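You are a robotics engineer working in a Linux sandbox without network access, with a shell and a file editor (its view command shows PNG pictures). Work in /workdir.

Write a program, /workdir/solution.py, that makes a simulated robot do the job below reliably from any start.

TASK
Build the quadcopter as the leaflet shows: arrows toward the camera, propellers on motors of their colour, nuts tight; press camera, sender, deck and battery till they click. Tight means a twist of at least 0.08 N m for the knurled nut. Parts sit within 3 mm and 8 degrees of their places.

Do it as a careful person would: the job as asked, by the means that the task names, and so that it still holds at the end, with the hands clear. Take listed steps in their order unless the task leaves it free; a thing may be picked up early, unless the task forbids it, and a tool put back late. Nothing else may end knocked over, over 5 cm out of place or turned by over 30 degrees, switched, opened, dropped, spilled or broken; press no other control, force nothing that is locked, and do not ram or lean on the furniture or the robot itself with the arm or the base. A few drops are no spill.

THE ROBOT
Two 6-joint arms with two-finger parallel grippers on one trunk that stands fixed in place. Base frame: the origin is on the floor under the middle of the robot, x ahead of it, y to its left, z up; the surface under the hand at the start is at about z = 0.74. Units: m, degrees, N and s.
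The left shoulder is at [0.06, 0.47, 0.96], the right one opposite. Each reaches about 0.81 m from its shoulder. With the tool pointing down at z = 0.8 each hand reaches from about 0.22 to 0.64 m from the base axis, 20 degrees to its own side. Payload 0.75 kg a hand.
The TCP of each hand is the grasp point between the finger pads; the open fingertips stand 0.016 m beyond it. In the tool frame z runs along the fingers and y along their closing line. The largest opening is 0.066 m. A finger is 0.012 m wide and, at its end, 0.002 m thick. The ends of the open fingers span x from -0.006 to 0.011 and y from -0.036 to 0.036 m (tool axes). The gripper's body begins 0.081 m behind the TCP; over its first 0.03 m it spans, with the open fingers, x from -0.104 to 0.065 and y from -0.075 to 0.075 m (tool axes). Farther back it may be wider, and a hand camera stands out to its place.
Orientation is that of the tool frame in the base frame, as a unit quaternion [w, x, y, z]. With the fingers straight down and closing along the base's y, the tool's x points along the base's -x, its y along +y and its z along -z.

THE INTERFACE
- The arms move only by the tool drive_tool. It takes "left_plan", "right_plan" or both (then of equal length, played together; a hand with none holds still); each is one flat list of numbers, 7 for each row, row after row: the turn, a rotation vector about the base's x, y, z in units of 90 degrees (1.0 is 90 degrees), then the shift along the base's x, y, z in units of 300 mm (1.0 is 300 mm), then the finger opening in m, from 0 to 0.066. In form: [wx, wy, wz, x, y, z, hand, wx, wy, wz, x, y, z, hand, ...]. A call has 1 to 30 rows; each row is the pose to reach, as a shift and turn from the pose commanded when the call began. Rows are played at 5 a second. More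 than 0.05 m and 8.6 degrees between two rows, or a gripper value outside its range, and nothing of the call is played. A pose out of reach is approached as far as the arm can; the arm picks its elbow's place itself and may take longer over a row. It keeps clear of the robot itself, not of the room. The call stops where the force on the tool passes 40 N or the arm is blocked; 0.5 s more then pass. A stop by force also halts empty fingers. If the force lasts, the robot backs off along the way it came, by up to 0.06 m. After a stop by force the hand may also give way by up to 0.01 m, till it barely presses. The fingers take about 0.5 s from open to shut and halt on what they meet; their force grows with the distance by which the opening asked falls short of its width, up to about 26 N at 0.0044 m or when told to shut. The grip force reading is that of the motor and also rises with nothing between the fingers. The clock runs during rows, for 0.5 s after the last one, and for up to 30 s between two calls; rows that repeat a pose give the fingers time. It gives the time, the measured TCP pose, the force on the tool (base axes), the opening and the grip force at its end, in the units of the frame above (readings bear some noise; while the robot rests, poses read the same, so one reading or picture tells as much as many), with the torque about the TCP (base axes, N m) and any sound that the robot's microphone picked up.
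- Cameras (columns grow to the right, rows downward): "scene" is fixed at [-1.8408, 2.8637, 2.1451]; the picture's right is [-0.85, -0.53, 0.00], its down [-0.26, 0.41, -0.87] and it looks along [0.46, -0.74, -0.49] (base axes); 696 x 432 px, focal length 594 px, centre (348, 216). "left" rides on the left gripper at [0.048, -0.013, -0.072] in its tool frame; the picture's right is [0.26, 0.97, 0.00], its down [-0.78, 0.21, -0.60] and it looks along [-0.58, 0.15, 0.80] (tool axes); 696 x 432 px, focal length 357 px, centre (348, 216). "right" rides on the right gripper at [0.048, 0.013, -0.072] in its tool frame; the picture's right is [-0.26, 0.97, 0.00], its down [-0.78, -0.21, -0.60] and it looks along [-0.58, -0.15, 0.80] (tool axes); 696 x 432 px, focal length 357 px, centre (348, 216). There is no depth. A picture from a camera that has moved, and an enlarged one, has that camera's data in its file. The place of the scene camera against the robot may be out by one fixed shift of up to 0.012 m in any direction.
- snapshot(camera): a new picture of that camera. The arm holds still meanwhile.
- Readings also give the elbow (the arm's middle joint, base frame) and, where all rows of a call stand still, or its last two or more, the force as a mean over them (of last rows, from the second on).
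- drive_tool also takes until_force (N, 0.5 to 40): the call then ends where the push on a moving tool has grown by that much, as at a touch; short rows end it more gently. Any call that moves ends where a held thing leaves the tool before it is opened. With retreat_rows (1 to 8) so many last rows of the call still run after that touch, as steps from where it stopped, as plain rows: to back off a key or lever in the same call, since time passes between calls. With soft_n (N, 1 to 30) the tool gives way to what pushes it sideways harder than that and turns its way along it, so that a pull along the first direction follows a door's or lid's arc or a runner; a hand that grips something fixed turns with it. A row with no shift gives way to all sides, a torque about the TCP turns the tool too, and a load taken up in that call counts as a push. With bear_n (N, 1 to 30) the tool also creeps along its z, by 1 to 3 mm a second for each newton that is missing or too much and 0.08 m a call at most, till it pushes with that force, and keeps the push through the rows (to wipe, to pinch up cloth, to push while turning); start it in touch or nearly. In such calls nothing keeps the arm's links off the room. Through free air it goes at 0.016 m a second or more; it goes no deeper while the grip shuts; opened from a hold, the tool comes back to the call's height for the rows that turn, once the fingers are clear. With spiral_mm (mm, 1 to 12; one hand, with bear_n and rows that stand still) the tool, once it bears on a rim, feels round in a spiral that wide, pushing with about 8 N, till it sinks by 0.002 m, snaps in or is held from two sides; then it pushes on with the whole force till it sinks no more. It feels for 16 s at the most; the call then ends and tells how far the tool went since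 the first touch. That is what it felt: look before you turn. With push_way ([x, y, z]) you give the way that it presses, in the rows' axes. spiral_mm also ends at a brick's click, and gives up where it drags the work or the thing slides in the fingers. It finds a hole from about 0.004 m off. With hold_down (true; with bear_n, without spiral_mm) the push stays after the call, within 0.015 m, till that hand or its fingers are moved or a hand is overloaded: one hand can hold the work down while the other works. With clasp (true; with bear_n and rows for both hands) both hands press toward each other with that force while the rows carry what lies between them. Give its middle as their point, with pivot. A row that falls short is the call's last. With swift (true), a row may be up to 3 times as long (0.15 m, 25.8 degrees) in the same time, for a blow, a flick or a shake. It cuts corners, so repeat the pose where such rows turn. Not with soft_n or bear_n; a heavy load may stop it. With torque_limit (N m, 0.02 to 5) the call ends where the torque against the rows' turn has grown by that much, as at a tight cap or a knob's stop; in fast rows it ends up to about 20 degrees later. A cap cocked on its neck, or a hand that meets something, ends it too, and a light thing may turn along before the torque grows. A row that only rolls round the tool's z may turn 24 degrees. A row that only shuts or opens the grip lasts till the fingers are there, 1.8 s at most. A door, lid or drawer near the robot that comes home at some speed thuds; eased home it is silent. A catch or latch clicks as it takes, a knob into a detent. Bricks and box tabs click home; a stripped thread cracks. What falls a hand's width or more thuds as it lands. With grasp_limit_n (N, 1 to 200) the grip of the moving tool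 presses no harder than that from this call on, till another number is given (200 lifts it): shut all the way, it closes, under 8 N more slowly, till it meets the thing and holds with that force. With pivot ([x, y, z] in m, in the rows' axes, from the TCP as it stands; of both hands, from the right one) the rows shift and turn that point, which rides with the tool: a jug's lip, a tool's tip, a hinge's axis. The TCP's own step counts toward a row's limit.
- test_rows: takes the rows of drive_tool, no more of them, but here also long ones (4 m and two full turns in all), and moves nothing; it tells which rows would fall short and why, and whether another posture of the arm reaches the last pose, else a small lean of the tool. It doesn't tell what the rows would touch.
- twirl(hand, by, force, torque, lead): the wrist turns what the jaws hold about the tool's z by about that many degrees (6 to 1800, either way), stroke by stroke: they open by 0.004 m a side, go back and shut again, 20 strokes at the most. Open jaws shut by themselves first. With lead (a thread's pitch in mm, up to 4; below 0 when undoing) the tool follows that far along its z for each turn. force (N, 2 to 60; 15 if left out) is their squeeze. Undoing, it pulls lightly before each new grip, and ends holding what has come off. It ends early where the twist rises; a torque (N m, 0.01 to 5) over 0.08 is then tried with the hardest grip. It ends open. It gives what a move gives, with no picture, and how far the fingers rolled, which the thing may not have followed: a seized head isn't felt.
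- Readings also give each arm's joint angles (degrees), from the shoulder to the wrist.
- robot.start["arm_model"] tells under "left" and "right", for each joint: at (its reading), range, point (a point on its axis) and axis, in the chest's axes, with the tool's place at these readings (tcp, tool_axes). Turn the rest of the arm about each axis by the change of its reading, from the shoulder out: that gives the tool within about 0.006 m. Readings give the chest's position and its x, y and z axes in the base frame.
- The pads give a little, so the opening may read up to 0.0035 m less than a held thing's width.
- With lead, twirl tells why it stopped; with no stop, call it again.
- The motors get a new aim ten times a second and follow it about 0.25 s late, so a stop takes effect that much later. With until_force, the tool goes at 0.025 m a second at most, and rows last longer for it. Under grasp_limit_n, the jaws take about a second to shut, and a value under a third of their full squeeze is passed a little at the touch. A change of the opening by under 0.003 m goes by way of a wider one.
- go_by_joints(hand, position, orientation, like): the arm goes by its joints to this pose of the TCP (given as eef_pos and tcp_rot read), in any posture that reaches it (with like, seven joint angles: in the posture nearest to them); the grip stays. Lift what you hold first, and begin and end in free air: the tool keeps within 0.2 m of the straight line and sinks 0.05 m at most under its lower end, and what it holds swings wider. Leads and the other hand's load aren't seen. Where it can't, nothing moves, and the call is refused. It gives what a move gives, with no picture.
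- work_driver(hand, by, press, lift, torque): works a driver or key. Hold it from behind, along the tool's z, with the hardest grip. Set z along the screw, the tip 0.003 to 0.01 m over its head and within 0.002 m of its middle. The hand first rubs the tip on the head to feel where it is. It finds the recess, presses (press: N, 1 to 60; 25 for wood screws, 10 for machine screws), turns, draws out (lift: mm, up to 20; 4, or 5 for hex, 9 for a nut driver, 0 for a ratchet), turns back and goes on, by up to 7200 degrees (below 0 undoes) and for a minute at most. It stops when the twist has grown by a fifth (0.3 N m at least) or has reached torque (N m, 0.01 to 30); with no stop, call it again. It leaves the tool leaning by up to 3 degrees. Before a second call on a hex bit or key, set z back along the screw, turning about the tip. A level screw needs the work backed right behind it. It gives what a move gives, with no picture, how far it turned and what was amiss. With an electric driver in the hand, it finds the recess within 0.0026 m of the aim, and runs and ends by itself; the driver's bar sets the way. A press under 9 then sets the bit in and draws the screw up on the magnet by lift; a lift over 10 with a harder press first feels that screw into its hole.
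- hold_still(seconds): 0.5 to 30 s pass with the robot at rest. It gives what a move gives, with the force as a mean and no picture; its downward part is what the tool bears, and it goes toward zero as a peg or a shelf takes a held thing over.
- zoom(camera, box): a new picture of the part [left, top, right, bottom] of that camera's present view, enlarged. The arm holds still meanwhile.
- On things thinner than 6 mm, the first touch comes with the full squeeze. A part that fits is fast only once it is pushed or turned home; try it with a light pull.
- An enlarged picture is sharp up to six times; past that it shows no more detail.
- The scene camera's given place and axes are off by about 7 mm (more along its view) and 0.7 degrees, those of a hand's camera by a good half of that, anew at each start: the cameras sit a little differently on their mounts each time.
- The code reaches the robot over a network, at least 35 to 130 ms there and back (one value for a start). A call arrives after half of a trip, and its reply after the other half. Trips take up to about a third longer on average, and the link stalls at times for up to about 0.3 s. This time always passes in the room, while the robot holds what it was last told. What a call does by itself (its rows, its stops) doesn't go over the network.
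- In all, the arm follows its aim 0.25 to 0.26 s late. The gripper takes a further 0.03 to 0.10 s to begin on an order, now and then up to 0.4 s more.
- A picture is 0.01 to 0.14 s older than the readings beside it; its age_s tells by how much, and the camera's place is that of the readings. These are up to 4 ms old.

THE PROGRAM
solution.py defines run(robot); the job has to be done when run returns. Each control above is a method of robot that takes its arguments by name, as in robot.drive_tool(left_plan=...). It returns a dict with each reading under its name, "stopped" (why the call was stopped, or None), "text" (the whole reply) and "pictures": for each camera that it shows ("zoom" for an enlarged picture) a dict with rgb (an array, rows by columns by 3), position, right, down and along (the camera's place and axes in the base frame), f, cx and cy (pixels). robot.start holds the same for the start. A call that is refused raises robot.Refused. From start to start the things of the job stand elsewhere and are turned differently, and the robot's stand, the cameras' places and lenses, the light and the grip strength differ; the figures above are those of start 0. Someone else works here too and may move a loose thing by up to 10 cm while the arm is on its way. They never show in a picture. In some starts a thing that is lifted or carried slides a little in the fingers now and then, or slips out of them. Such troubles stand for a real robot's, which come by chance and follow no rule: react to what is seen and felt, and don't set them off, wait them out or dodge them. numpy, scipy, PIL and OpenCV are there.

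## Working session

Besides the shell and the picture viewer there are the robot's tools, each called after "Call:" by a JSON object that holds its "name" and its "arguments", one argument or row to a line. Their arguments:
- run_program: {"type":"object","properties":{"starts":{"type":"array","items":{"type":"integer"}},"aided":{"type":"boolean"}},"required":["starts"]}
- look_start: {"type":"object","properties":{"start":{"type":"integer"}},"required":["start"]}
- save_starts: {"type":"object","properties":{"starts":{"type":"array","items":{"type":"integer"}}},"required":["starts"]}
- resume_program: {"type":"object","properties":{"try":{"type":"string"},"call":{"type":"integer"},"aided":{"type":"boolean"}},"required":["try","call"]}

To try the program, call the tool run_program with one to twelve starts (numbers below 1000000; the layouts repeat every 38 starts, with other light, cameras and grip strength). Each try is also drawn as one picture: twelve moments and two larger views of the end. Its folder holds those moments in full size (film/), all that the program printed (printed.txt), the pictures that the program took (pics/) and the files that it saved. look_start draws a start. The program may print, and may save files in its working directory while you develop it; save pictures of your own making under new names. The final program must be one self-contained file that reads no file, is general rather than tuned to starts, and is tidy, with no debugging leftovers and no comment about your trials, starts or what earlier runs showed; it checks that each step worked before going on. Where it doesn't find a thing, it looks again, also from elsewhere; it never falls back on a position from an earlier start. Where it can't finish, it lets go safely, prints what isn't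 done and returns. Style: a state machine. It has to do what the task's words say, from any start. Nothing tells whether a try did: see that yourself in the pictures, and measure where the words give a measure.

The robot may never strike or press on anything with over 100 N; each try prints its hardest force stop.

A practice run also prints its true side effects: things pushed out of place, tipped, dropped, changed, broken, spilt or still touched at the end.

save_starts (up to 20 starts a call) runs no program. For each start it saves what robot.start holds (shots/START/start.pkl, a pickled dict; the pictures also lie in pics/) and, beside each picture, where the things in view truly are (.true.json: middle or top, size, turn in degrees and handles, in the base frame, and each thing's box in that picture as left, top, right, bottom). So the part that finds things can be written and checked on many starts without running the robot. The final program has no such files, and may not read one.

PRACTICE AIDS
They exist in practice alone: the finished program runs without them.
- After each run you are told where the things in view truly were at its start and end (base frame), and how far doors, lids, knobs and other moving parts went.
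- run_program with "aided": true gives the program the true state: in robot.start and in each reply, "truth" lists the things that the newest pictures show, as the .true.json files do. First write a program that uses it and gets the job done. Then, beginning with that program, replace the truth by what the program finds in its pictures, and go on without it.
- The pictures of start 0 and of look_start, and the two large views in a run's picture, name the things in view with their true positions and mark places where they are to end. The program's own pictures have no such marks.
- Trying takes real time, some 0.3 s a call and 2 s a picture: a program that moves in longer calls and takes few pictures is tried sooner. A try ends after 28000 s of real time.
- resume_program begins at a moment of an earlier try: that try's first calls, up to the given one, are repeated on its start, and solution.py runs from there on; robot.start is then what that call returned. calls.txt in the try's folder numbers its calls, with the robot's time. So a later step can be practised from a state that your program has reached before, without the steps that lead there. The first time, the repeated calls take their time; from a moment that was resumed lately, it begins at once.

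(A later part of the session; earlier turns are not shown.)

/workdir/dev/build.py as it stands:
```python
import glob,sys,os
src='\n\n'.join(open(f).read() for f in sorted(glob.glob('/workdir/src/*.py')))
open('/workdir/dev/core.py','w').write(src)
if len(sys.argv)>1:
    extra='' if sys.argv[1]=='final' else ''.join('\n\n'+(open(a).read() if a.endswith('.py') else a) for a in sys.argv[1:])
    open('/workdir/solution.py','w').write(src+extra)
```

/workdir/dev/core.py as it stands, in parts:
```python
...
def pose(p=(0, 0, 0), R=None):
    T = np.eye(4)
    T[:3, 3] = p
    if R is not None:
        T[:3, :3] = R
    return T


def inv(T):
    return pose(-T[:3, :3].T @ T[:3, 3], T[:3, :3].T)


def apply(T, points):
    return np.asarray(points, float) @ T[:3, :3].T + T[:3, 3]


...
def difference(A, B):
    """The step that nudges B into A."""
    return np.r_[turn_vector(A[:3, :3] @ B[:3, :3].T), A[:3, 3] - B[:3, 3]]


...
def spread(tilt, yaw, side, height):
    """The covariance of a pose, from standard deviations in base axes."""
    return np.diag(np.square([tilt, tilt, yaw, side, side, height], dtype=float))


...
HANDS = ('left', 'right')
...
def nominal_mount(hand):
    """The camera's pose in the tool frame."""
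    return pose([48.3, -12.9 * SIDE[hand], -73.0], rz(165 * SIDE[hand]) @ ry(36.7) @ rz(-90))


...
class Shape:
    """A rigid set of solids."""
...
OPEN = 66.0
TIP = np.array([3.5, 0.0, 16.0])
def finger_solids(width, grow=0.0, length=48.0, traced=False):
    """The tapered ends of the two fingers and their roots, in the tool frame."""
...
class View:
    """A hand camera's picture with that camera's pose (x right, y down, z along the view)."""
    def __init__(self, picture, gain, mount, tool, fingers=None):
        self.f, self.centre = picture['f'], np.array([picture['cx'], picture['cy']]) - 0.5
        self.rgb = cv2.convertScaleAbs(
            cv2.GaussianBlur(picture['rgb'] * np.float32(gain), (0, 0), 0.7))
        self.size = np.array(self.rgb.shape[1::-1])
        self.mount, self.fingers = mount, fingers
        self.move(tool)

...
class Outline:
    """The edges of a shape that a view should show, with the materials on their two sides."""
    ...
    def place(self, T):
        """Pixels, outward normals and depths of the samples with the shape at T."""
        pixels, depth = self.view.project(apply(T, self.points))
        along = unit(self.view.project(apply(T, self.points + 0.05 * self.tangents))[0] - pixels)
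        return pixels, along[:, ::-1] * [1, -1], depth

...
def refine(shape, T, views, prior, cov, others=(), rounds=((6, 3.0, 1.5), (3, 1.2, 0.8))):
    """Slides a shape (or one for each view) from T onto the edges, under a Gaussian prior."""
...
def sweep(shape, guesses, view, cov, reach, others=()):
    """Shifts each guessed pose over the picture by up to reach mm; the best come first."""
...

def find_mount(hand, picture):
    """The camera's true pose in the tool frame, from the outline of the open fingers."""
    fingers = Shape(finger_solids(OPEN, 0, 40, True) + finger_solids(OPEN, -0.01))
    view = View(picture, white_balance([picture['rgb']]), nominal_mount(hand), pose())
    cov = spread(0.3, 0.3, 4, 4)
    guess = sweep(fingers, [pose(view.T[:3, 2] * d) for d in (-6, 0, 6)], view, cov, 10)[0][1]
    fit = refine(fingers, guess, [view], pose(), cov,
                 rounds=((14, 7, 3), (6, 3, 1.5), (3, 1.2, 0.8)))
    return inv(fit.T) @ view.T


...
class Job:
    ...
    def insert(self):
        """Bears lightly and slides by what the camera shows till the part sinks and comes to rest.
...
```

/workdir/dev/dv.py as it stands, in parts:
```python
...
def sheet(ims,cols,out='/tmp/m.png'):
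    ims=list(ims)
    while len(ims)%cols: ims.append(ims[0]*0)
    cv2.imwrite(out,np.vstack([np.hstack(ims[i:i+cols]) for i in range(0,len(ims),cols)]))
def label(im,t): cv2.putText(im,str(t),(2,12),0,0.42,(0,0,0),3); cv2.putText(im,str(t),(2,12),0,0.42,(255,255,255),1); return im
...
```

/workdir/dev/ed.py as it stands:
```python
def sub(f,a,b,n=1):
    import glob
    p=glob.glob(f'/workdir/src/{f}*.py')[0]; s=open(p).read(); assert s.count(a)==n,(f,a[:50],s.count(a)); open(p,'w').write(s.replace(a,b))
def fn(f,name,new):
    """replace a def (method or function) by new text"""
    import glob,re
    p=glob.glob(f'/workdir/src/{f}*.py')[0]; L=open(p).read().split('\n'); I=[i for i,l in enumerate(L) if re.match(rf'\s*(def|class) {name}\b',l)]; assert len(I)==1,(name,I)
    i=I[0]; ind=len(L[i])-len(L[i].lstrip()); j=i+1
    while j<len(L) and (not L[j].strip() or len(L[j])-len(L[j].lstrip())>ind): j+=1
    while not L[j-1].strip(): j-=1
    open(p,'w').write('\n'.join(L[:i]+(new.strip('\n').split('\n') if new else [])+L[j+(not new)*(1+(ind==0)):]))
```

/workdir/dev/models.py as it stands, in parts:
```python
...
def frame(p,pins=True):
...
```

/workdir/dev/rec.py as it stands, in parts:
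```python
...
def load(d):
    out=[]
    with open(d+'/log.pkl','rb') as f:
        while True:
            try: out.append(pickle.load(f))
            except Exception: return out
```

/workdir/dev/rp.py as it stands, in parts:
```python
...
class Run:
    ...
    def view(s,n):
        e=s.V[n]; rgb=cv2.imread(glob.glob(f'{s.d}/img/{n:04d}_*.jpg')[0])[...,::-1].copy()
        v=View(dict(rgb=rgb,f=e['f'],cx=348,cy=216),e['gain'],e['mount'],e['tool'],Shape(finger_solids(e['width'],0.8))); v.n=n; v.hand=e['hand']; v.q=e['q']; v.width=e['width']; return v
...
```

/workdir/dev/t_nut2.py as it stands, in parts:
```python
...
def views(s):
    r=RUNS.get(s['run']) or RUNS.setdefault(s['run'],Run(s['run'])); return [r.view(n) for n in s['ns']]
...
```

View /tmp/m.png

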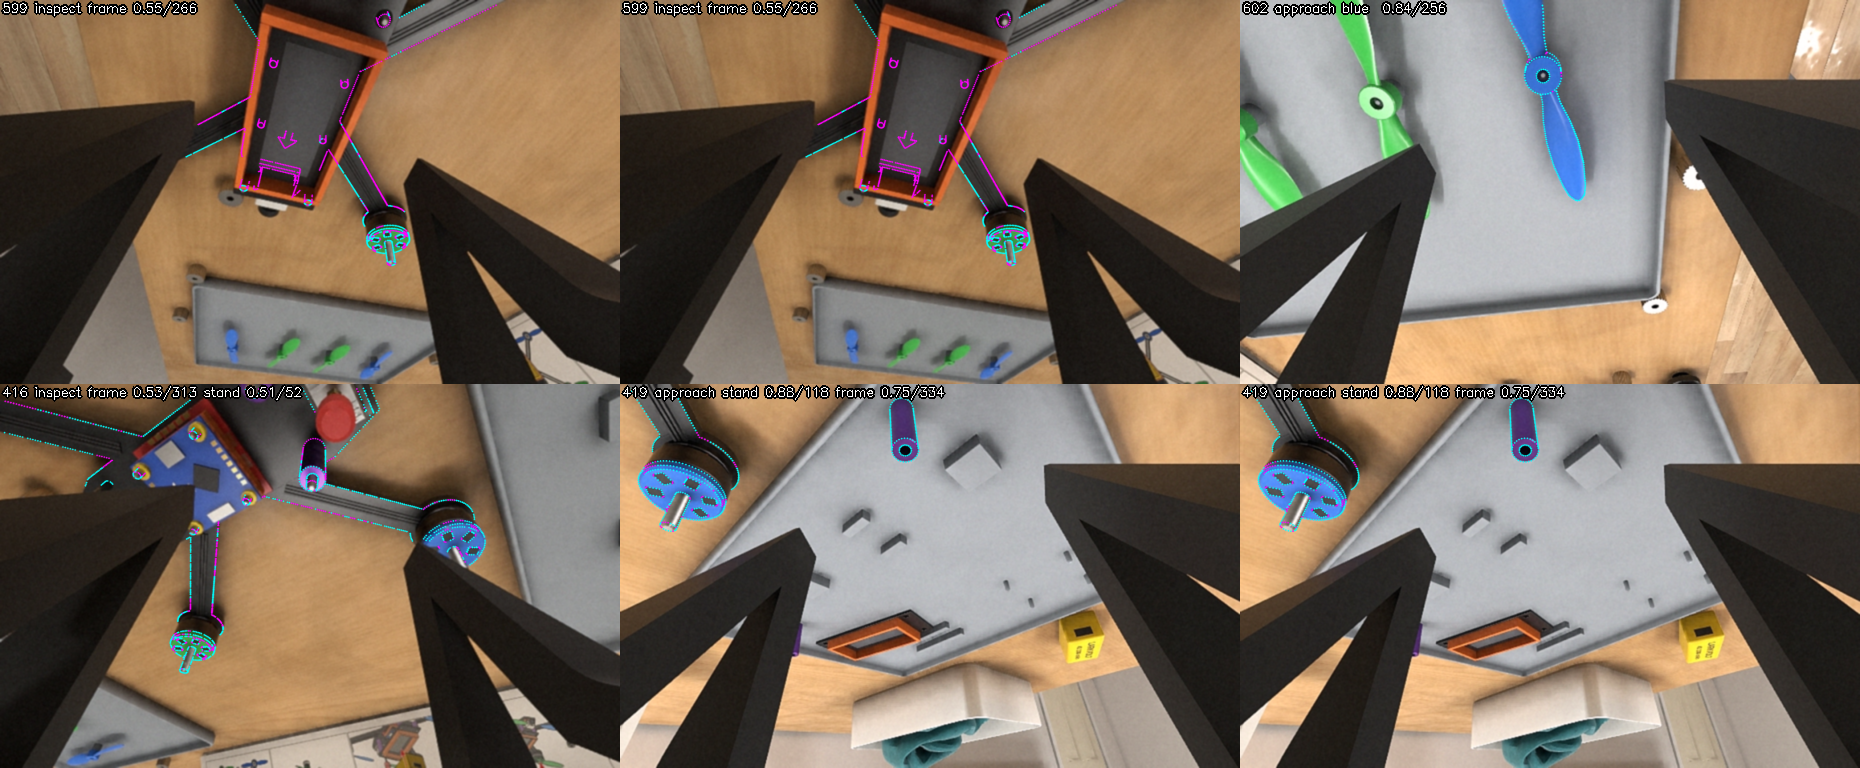

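```bash
cd /workdir/dev; cat > t_mount2.py <<'EOF'
from rp import *
for d in sorted(glob.glob('/workdir/runs/02[35]_start*')):
    st=pickle.load(open(sorted(glob.glob(d+'/state*.pkl'))[0],'rb'))
    print(d[14:],*[difference(st['arms'][h][1],nominal_mount(h)).round(1) for h in HANDS])
EOF
python t_mount2.py; python - <<'EOF'
from rp import *
r=Run('025_start41'); ims=[]
for n in (606,423,602):
    v=r.view(n); im=cv2.resize(v.rgb[...,::-1],None,fx=2,fy=2); sh=Shape(finger_solids(v.width,0,40,True)); o=Outline(sh,v.tool,v)
    for p in o.place(v.tool)[0]*2+.5: cv2.circle(im,tuple(map(int,p)),1,(0,255,255),-1)
    ims.append(cv2.resize(im,(928,576),interpolation=cv2.INTER_AREA))
ims.append(cv2.resize(cv2.imread(r.d+'/img/0000_right.jpg'),(928,576)))
sheet(ims,2)
EOF
```

```text
023_start10 [ 0.2  0.2 -0.1  2.  -2.2 -1.5] [ 0.4 -0.3 -0.3 -2.2 -3.2 -1.7]
023_start14 [-0.3 -0.1  0.3 -2.5  0.  -1. ] [ 0.1  0.  -0.3  2.1 -1.7 -4.6]
023_start16 [-0.1  0.2 -0.3 -3.  -1.  -0.2] [-0.1  0.1 -0.2  0.4 -1.5  3.3]
023_start2 [-0.3 -0.1  0.4 -5.7 -4.3  2.7] [ 0.3 -0.2  0.2 -3.5 -2.5  4.7]
023_start29 [-0.  -0.1 -0.2 -0.7  1.7  1.5] [-0.1 -0.3  0.1  0.4 -2.8 -2.4]
023_start3 [ 0.1 -0.3 -0.2  2.6  1.8  3.1] [ 0.3 -0.2  0.  -3.7 -2.   5.4]
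023_start31 [ 0.1 -0.1 -0.1  1.4  0.7  1.6] [ 0.1 -0.1  0.1 -4.5  2.   6.1]
023_start4 [-0.2  0.  -0.2 -5.3  0.6  5.1] [ 0.2 -0.1  0.3  2.9  3.  -2.2]
023_start6 [ 0.1 -0.5  0.3  2.8  0.9  3.5] [ 0.  -0.5 -0.2 -0.7 -0.1  2.9]
023_start7 [ 0.   0.1 -0.4 -2.6  2.1  3.7] [-0.3 -0.4 -0.1 -1.   0.9 -0.8]
025_start41 [ 0.1  0.1 -0.3 -1.4  1.7  6. ] [-0.5  0.4  0.2 -8.   1.3  5.9]
025_start42 [-0.2  0.2 -0.1  4.1  4.8 -2.4] [ 0.  -0.1  0.1  4.6 -3.4 -5.4]
025_start43 [ 0.2 -0.   0.  -5.8 -2.1  6.5] [-0.1 -0.  -0.   0.3  0.4  2.5]
025_start57 [-0.2  0.1  0.2  5.8 -0.4 -5.5] [-0.2 -0.1  0.5 -4.1 -3.2  9. ]
025_start60 [-0.  -0.1 -0.   2.4  0.7  0.1] [0.1 0.1 0.2 4.3 4.1 3.1]
025_start65 [-0.1  0.3  0.4  3.1 -1.6 -6.2] [-0.2  0.2  0.5 -0.2 -0.3  1.5]
025_start67 [-0.2 -0.  -0.5  2.3  0.8  0.9] [ 0.3  0.   0.  -8.1 -1.4  8.9]
025_start69 [-0.2  0.1  0.1  2.3  1.4 -2.6] [ 0.2  0.  -0.3  5.   2.  -7.6]
025_start70 [-0.1  0.   0.   0.7  1.9  2.8] [ 0.3  0.2  0.1  7.3  2.2 -6. ]
025_start71 [-0.3  0.4  0.  -1.6  2.2  2.8] [-0.   0.   0.1  2.9  1.  -3.8]
025_start74 [ 0.1 -0.   0.  -6.5  0.1  4.9] [ 0.1  0.4 -0.1  0.7  7.1 -1. ]
025_start90 [ 0.2 -0.4 -0.   1.4 -4.3  2.5] [-0.1 -0.1  0.   3.9  0.6 -8.7]Traceback (most recent call last):
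  File "<stdin>", line 4, in <module>
  File "/workdir/dev/rp.py", line 21, in view
    e=s.V[n]; rgb=cv2.imread(glob.glob(f'{s.d}/img/{n:04d}_*.jpg')[0])[...,::-1].copy()
      ~~~^^^
KeyError: 423
```

View /tmp/m.png

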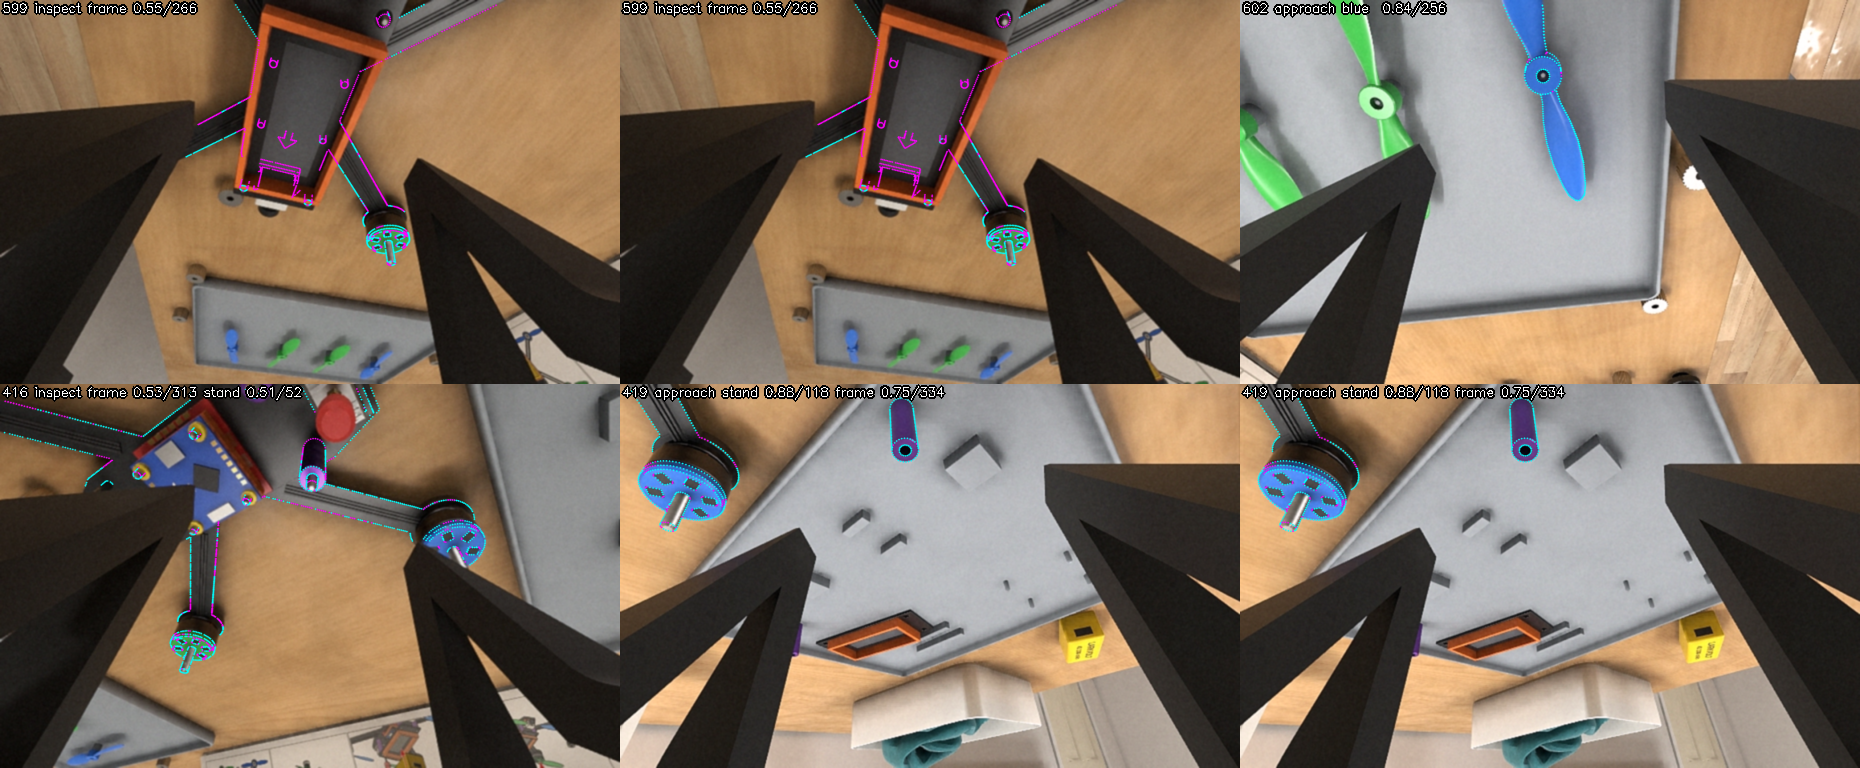

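```bash
cd /workdir/dev; cat > t_fing.py <<'EOF'
"""t_fing.py run n...: finger outline under the run's mount"""
from rp import *
r=Run(sys.argv[1]); ims=[]
for n in map(int,sys.argv[2:]):
    v=r.view(max(k for k in r.V if k<=n)); im=cv2.resize(v.rgb[...,::-1],None,fx=2,fy=2); sh=Shape(finger_solids(v.width,0,40,True)); v.fingers=None; o=Outline(sh,v.tool,v)
    for p in o.place(v.tool)[0]*2+.5: cv2.circle(im,tuple(map(int,p)),2,(0,255,255),-1)
    ims.append(label(cv2.resize(im,(928,576),interpolation=cv2.INTER_AREA),f'{v.n} w{v.width:.1f}'))
ims.append(cv2.resize(cv2.imread(r.d+f'/img/0000_{v.hand}.jpg'),(928,576)))
sheet(ims,2)
EOF
python t_fing.py 025_start41 606 425 602
```

```text
(no output)
```

View /tmp/m.png

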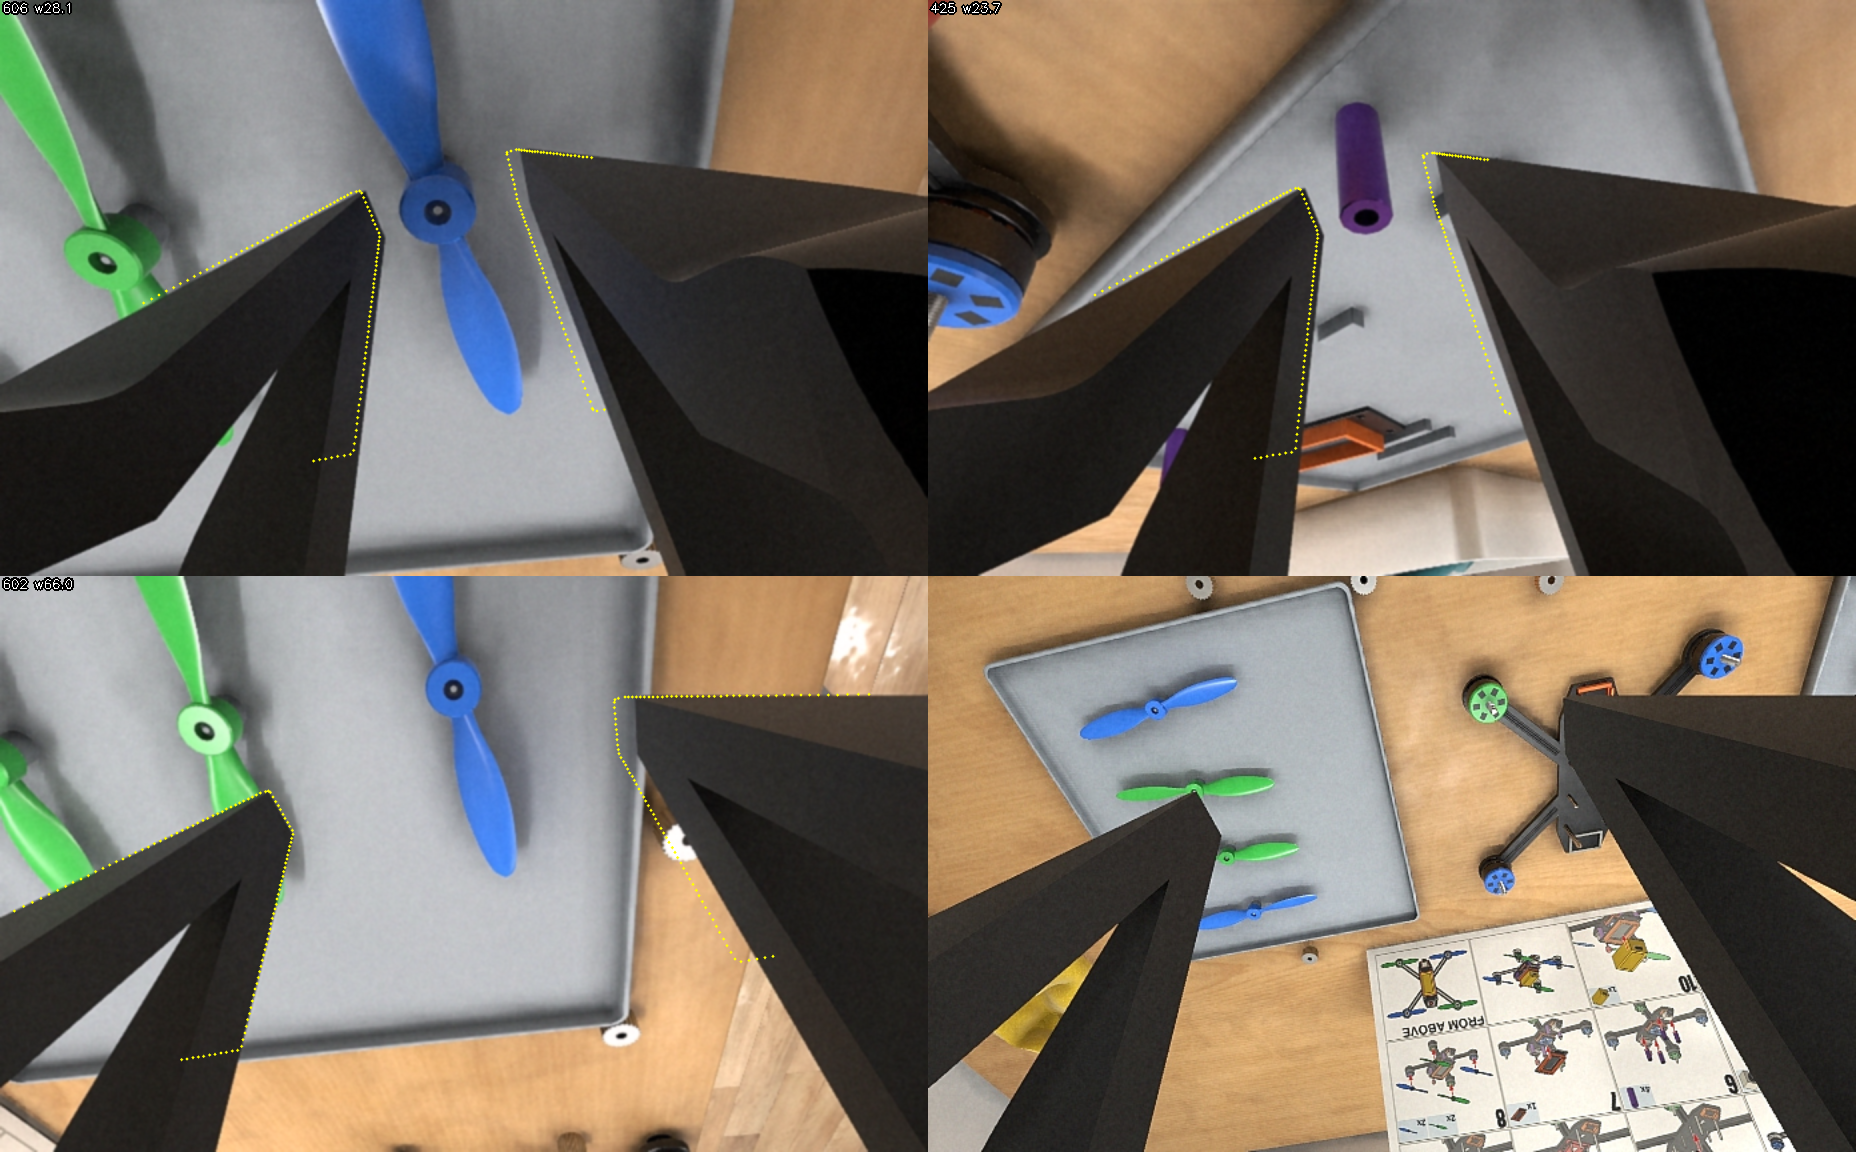

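```bash
cd /workdir/dev; cat ../src/g_calib.py; cat > /tmp/e5.py <<'EOF'
import sys; sys.path.insert(0,'/workdir/dev')
from ed import *
fn('f_','find_mount','''
def find_mount(hand, views):
    """The camera's true pose in the tool frame. In the mean of many views only the open fingers stay sharp."""
    fingers = Shape(finger_solids(OPEN, 0, 40, True) + finger_solids(OPEN, -0.01))
    picture = dict(views[0].lens, rgb=sum(np.float32(view.rgb) for view in views) / len(views))
    view, cov = View(picture, 1, nominal_mount(hand), pose()), spread(0.3, 0.3, 4, 4)
    guesses = sweep(fingers, [pose(view.T[:3, 2] * depth) for depth in range(-12, 13, 4)], view, cov, 12)
    fits = [refine(fingers, T, [view], pose(), cov, rounds=((14, 7, 3), (6, 3, 1.5), (3, 1.2, 0.8)))
            for _, T, _ in guesses]
    return inv(max(fits, key=lambda fit: fit.quality).T) @ view.T
''')
sub('d_','''        self.f, self.centre = picture['f'],''','''        self.lens = {key: picture[key] for key in ('f', 'cx', 'cy')}
        self.f, self.centre = picture['f'],''')
EOF
python /tmp/e5.py; python build.py; cat > t_mount2.py <<'EOF'
from rp import *
for d in sorted(glob.glob('/workdir/runs/02[345]_start*')):
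    st=pickle.load(open(sorted(glob.glob(d+'/state*.pkl'))[0],'rb')); r=Run(d); o=[]
    for h in HANDS:
        V=[r.view(n) for n,e in r.V.items() if e['hand']==h and e['tag']=='survey'][:11]; m=find_mount(h,V)
        o.append(difference(st['arms'][h][1],m)[3:].round(1))
        tip=lambda M:apply(inv(M),TIP)
        o.append((tip(st['arms'][h][1])-tip(m)).round(1))
    print(d[14:],*o)
EOF
python t_mount2.py
```

```text
# ---------------------------------------------------------------------------- calibration

class Calibration:
    """Finds the joints' zero offsets that make all sightings of the frame agree."""

    STIFFNESS = np.r_[np.tile([1.0, 1, 1, 2.5, 2.5, 2.5], 2) ** -2, np.full(3, 1e-6)]

    def __init__(self, arms):
        self.arms, self.sightings, self.place, self.trusts = arms, [], None, []

    def add(self, view, fit):
        if self.place is None:
            self.place = on_table(fit.T)
        weight = np.linalg.cholesky(np.linalg.inv(4 * fit.cov + spread(0.15, 0.15, 0.35, 0.35))).T
        self.sightings.append((view.arm, view.q, inv(view.tool) @ fit.T, weight))
        for tolerance in (1e3, 1e3, 30, 10, 5, 5):
            self.improve(tolerance)

    def improve(self, tolerance):
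        """One robust least-squares step on the offsets and the frame's place."""
        H, self.trusts = np.diag(self.STIFFNESS), []
        pull = -self.STIFFNESS * np.r_[self.arms[0].offsets, self.arms[1].offsets, 0, 0, 0]
        for arm, q, seen, weight in self.sightings:
            T, first = forward(arm.hand, q + arm.offsets) @ seen, 6 * self.arms.index(arm)
            J = np.zeros((6, 15))
            J[:, first:first + 6] = jacobian(arm.hand, q + arm.offsets, T[:3, 3])
            J[2:5, 12:] = -np.eye(3)
            J, miss = weight @ J, weight @ difference(self.place, T)
            self.trusts.append(1 / (1 + miss @ miss / tolerance ** 2))
            H, pull = H + self.trusts[-1] * J.T @ J, pull + self.trusts[-1] * J.T @ miss
        step = np.linalg.solve(H, pull)
        for arm, change in zip(self.arms, step[:12].reshape(2, 6)):
            arm.offsets = arm.offsets + change
        self.place = nudged(self.place, np.r_[0, 0, step[12:], 0])
023_start10 [ 0.1  0.  -0. ] [-0.  -0.1  0.1] [ 0.  -0.1 -0.1] [-0.  -0.   0.1]
023_start14 [0. 0. 0.] [-0.  0. -0.] [-0. -0. -0.] [ 0. -0.  0.]
023_start16 [ 0.   0.1 -0. ] [-0. -0.  0.] [0. 0. 0.] [ 0. -0.  0.]
023_start2 [-0. -0. -0.] [-0. -0.  0.] [-0. -0. -0.] [ 0. -0.  0.]
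023_start29 [ 0.  0. -0.] [ 0. -0.  0.] [ 0. -0. -0.] [ 0. -0.  0.]
023_start3 [ 0. -0.  0.] [-0. -0. -0.] [-0. -0. -0.] [ 0. -0.  0.]
023_start31 [-0.  0. -0.] [-0.  0.  0.] [-0. -0. -0.] [0. 0. 0.]
023_start4 [ 0.  -0.1  0. ] [0. 0. 0.] [-0.  -0.  -0.1] [ 0. -0.  0.]
023_start6 [ 0.   0.1 -0. ] [-0. -0.  0.] [ 0.  -0.  -0.1] [-0.  -0.   0.1]
023_start7 [ 0.   0.1 -0. ] [-0. -0.  0.] [-0.  -0.1 -0.1] [0. 0. 0.]
024_start40 [ 0.1 -0.1  0. ] [-0. -0.  0.] [-0. -0. -0.] [-0. -0.  0.]
024_start45 [-0.  -0.  -0.1] [-0.  -0.   0.1] [-0. -0. -0.] [0. 0. 0.]
024_start46 [ 0.   0.1 -0.1] [-0.  -0.   0.1] [0. 0. 0.] [ 0. -0. -0.]
024_start52 [ 0.   0.  -0.1] [ 0.  -0.   0.1] [-0.1 -0.  -0.1] [-0.  -0.   0.1]
025_start41 [-0. -0. -0.] [ 0. -0.  0.] [ 0.9  1.9 -4.7] [-1.7 -1.1  4.7]
025_start42 [-0.  -0.1 -0. ] [-0.  0.  0.] [ 0. -0. -0.] [-0. -0.  0.]
025_start43 [ 0.  0. -0.] [-0. -0.  0.] [ 0. -0. -0.] [-0. -0.  0.]
025_start57 [ 0.1  0.  -0. ] [ 0. -0.  0.] [ 0. -0. -0.] [-0.  0.  0.]
025_start60 [0. 0. 0.] [ 0. -0. -0.] [ 0. -0. -0.] [ 0. -0.  0.]
025_start65 [-0.  -0.1 -0. ] [ 0. -0.  0.] [ 0. -0. -0.] [ 0. -0.  0.]
025_start67 [ 0.   0.1 -0.1] [ 0.  -0.   0.1] [-0.   0.1 -0. ] [-0. -0.  0.]
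025_start69 [-0. -0. -0.] [-0.  0.  0.] [-0.  -0.1 -0. ] [0. 0. 0.]
025_start70 [-0.   0.1 -0.1] [-0.  -0.   0.1] [-0.  -0.  -0.1] [-0.  -0.   0.1]
025_start71 [ 0.  0. -0.] [-0.  0.  0.] [-0. -0. -0.] [0. 0. 0.]
025_start74 [ 0.  0. -0.] [-0. -0.  0.] [ 0.  -0.1 -0.1] [-0.   0.   0.1]
025_start90 [ 0. -0. -0.] [-0. -0.  0.] [-0. -0. -0.] [0. 0. 0.]
```

```bash
cd /workdir; ls; ls src; wc src/*.py
```

```text
cache
dev
old
pics
runs
shots
solution.py
src
start0
a_geom.py
b_solids.py
c_shapes.py
d_vision.py
e_arm.py
f_find.py
g_calib.py
h_room.py
i_plan.py
j_hand.py
k_job.py
   189    830   5890 src/a_geom.py
   153    903   7359 src/b_solids.py
   307   2380  16478 src/c_shapes.py
   258   1660  13177 src/d_vision.py
   160    858   7500 src/e_arm.py
   236   1635  12424 src/f_find.py
    34    207   1774 src/g_calib.py
   273   1658  13966 src/h_room.py
   314   2183  18818 src/i_plan.py
   101    588   5213 src/j_hand.py
   579   2719  26241 src/k_job.py
  2604  15621 128840 total
```

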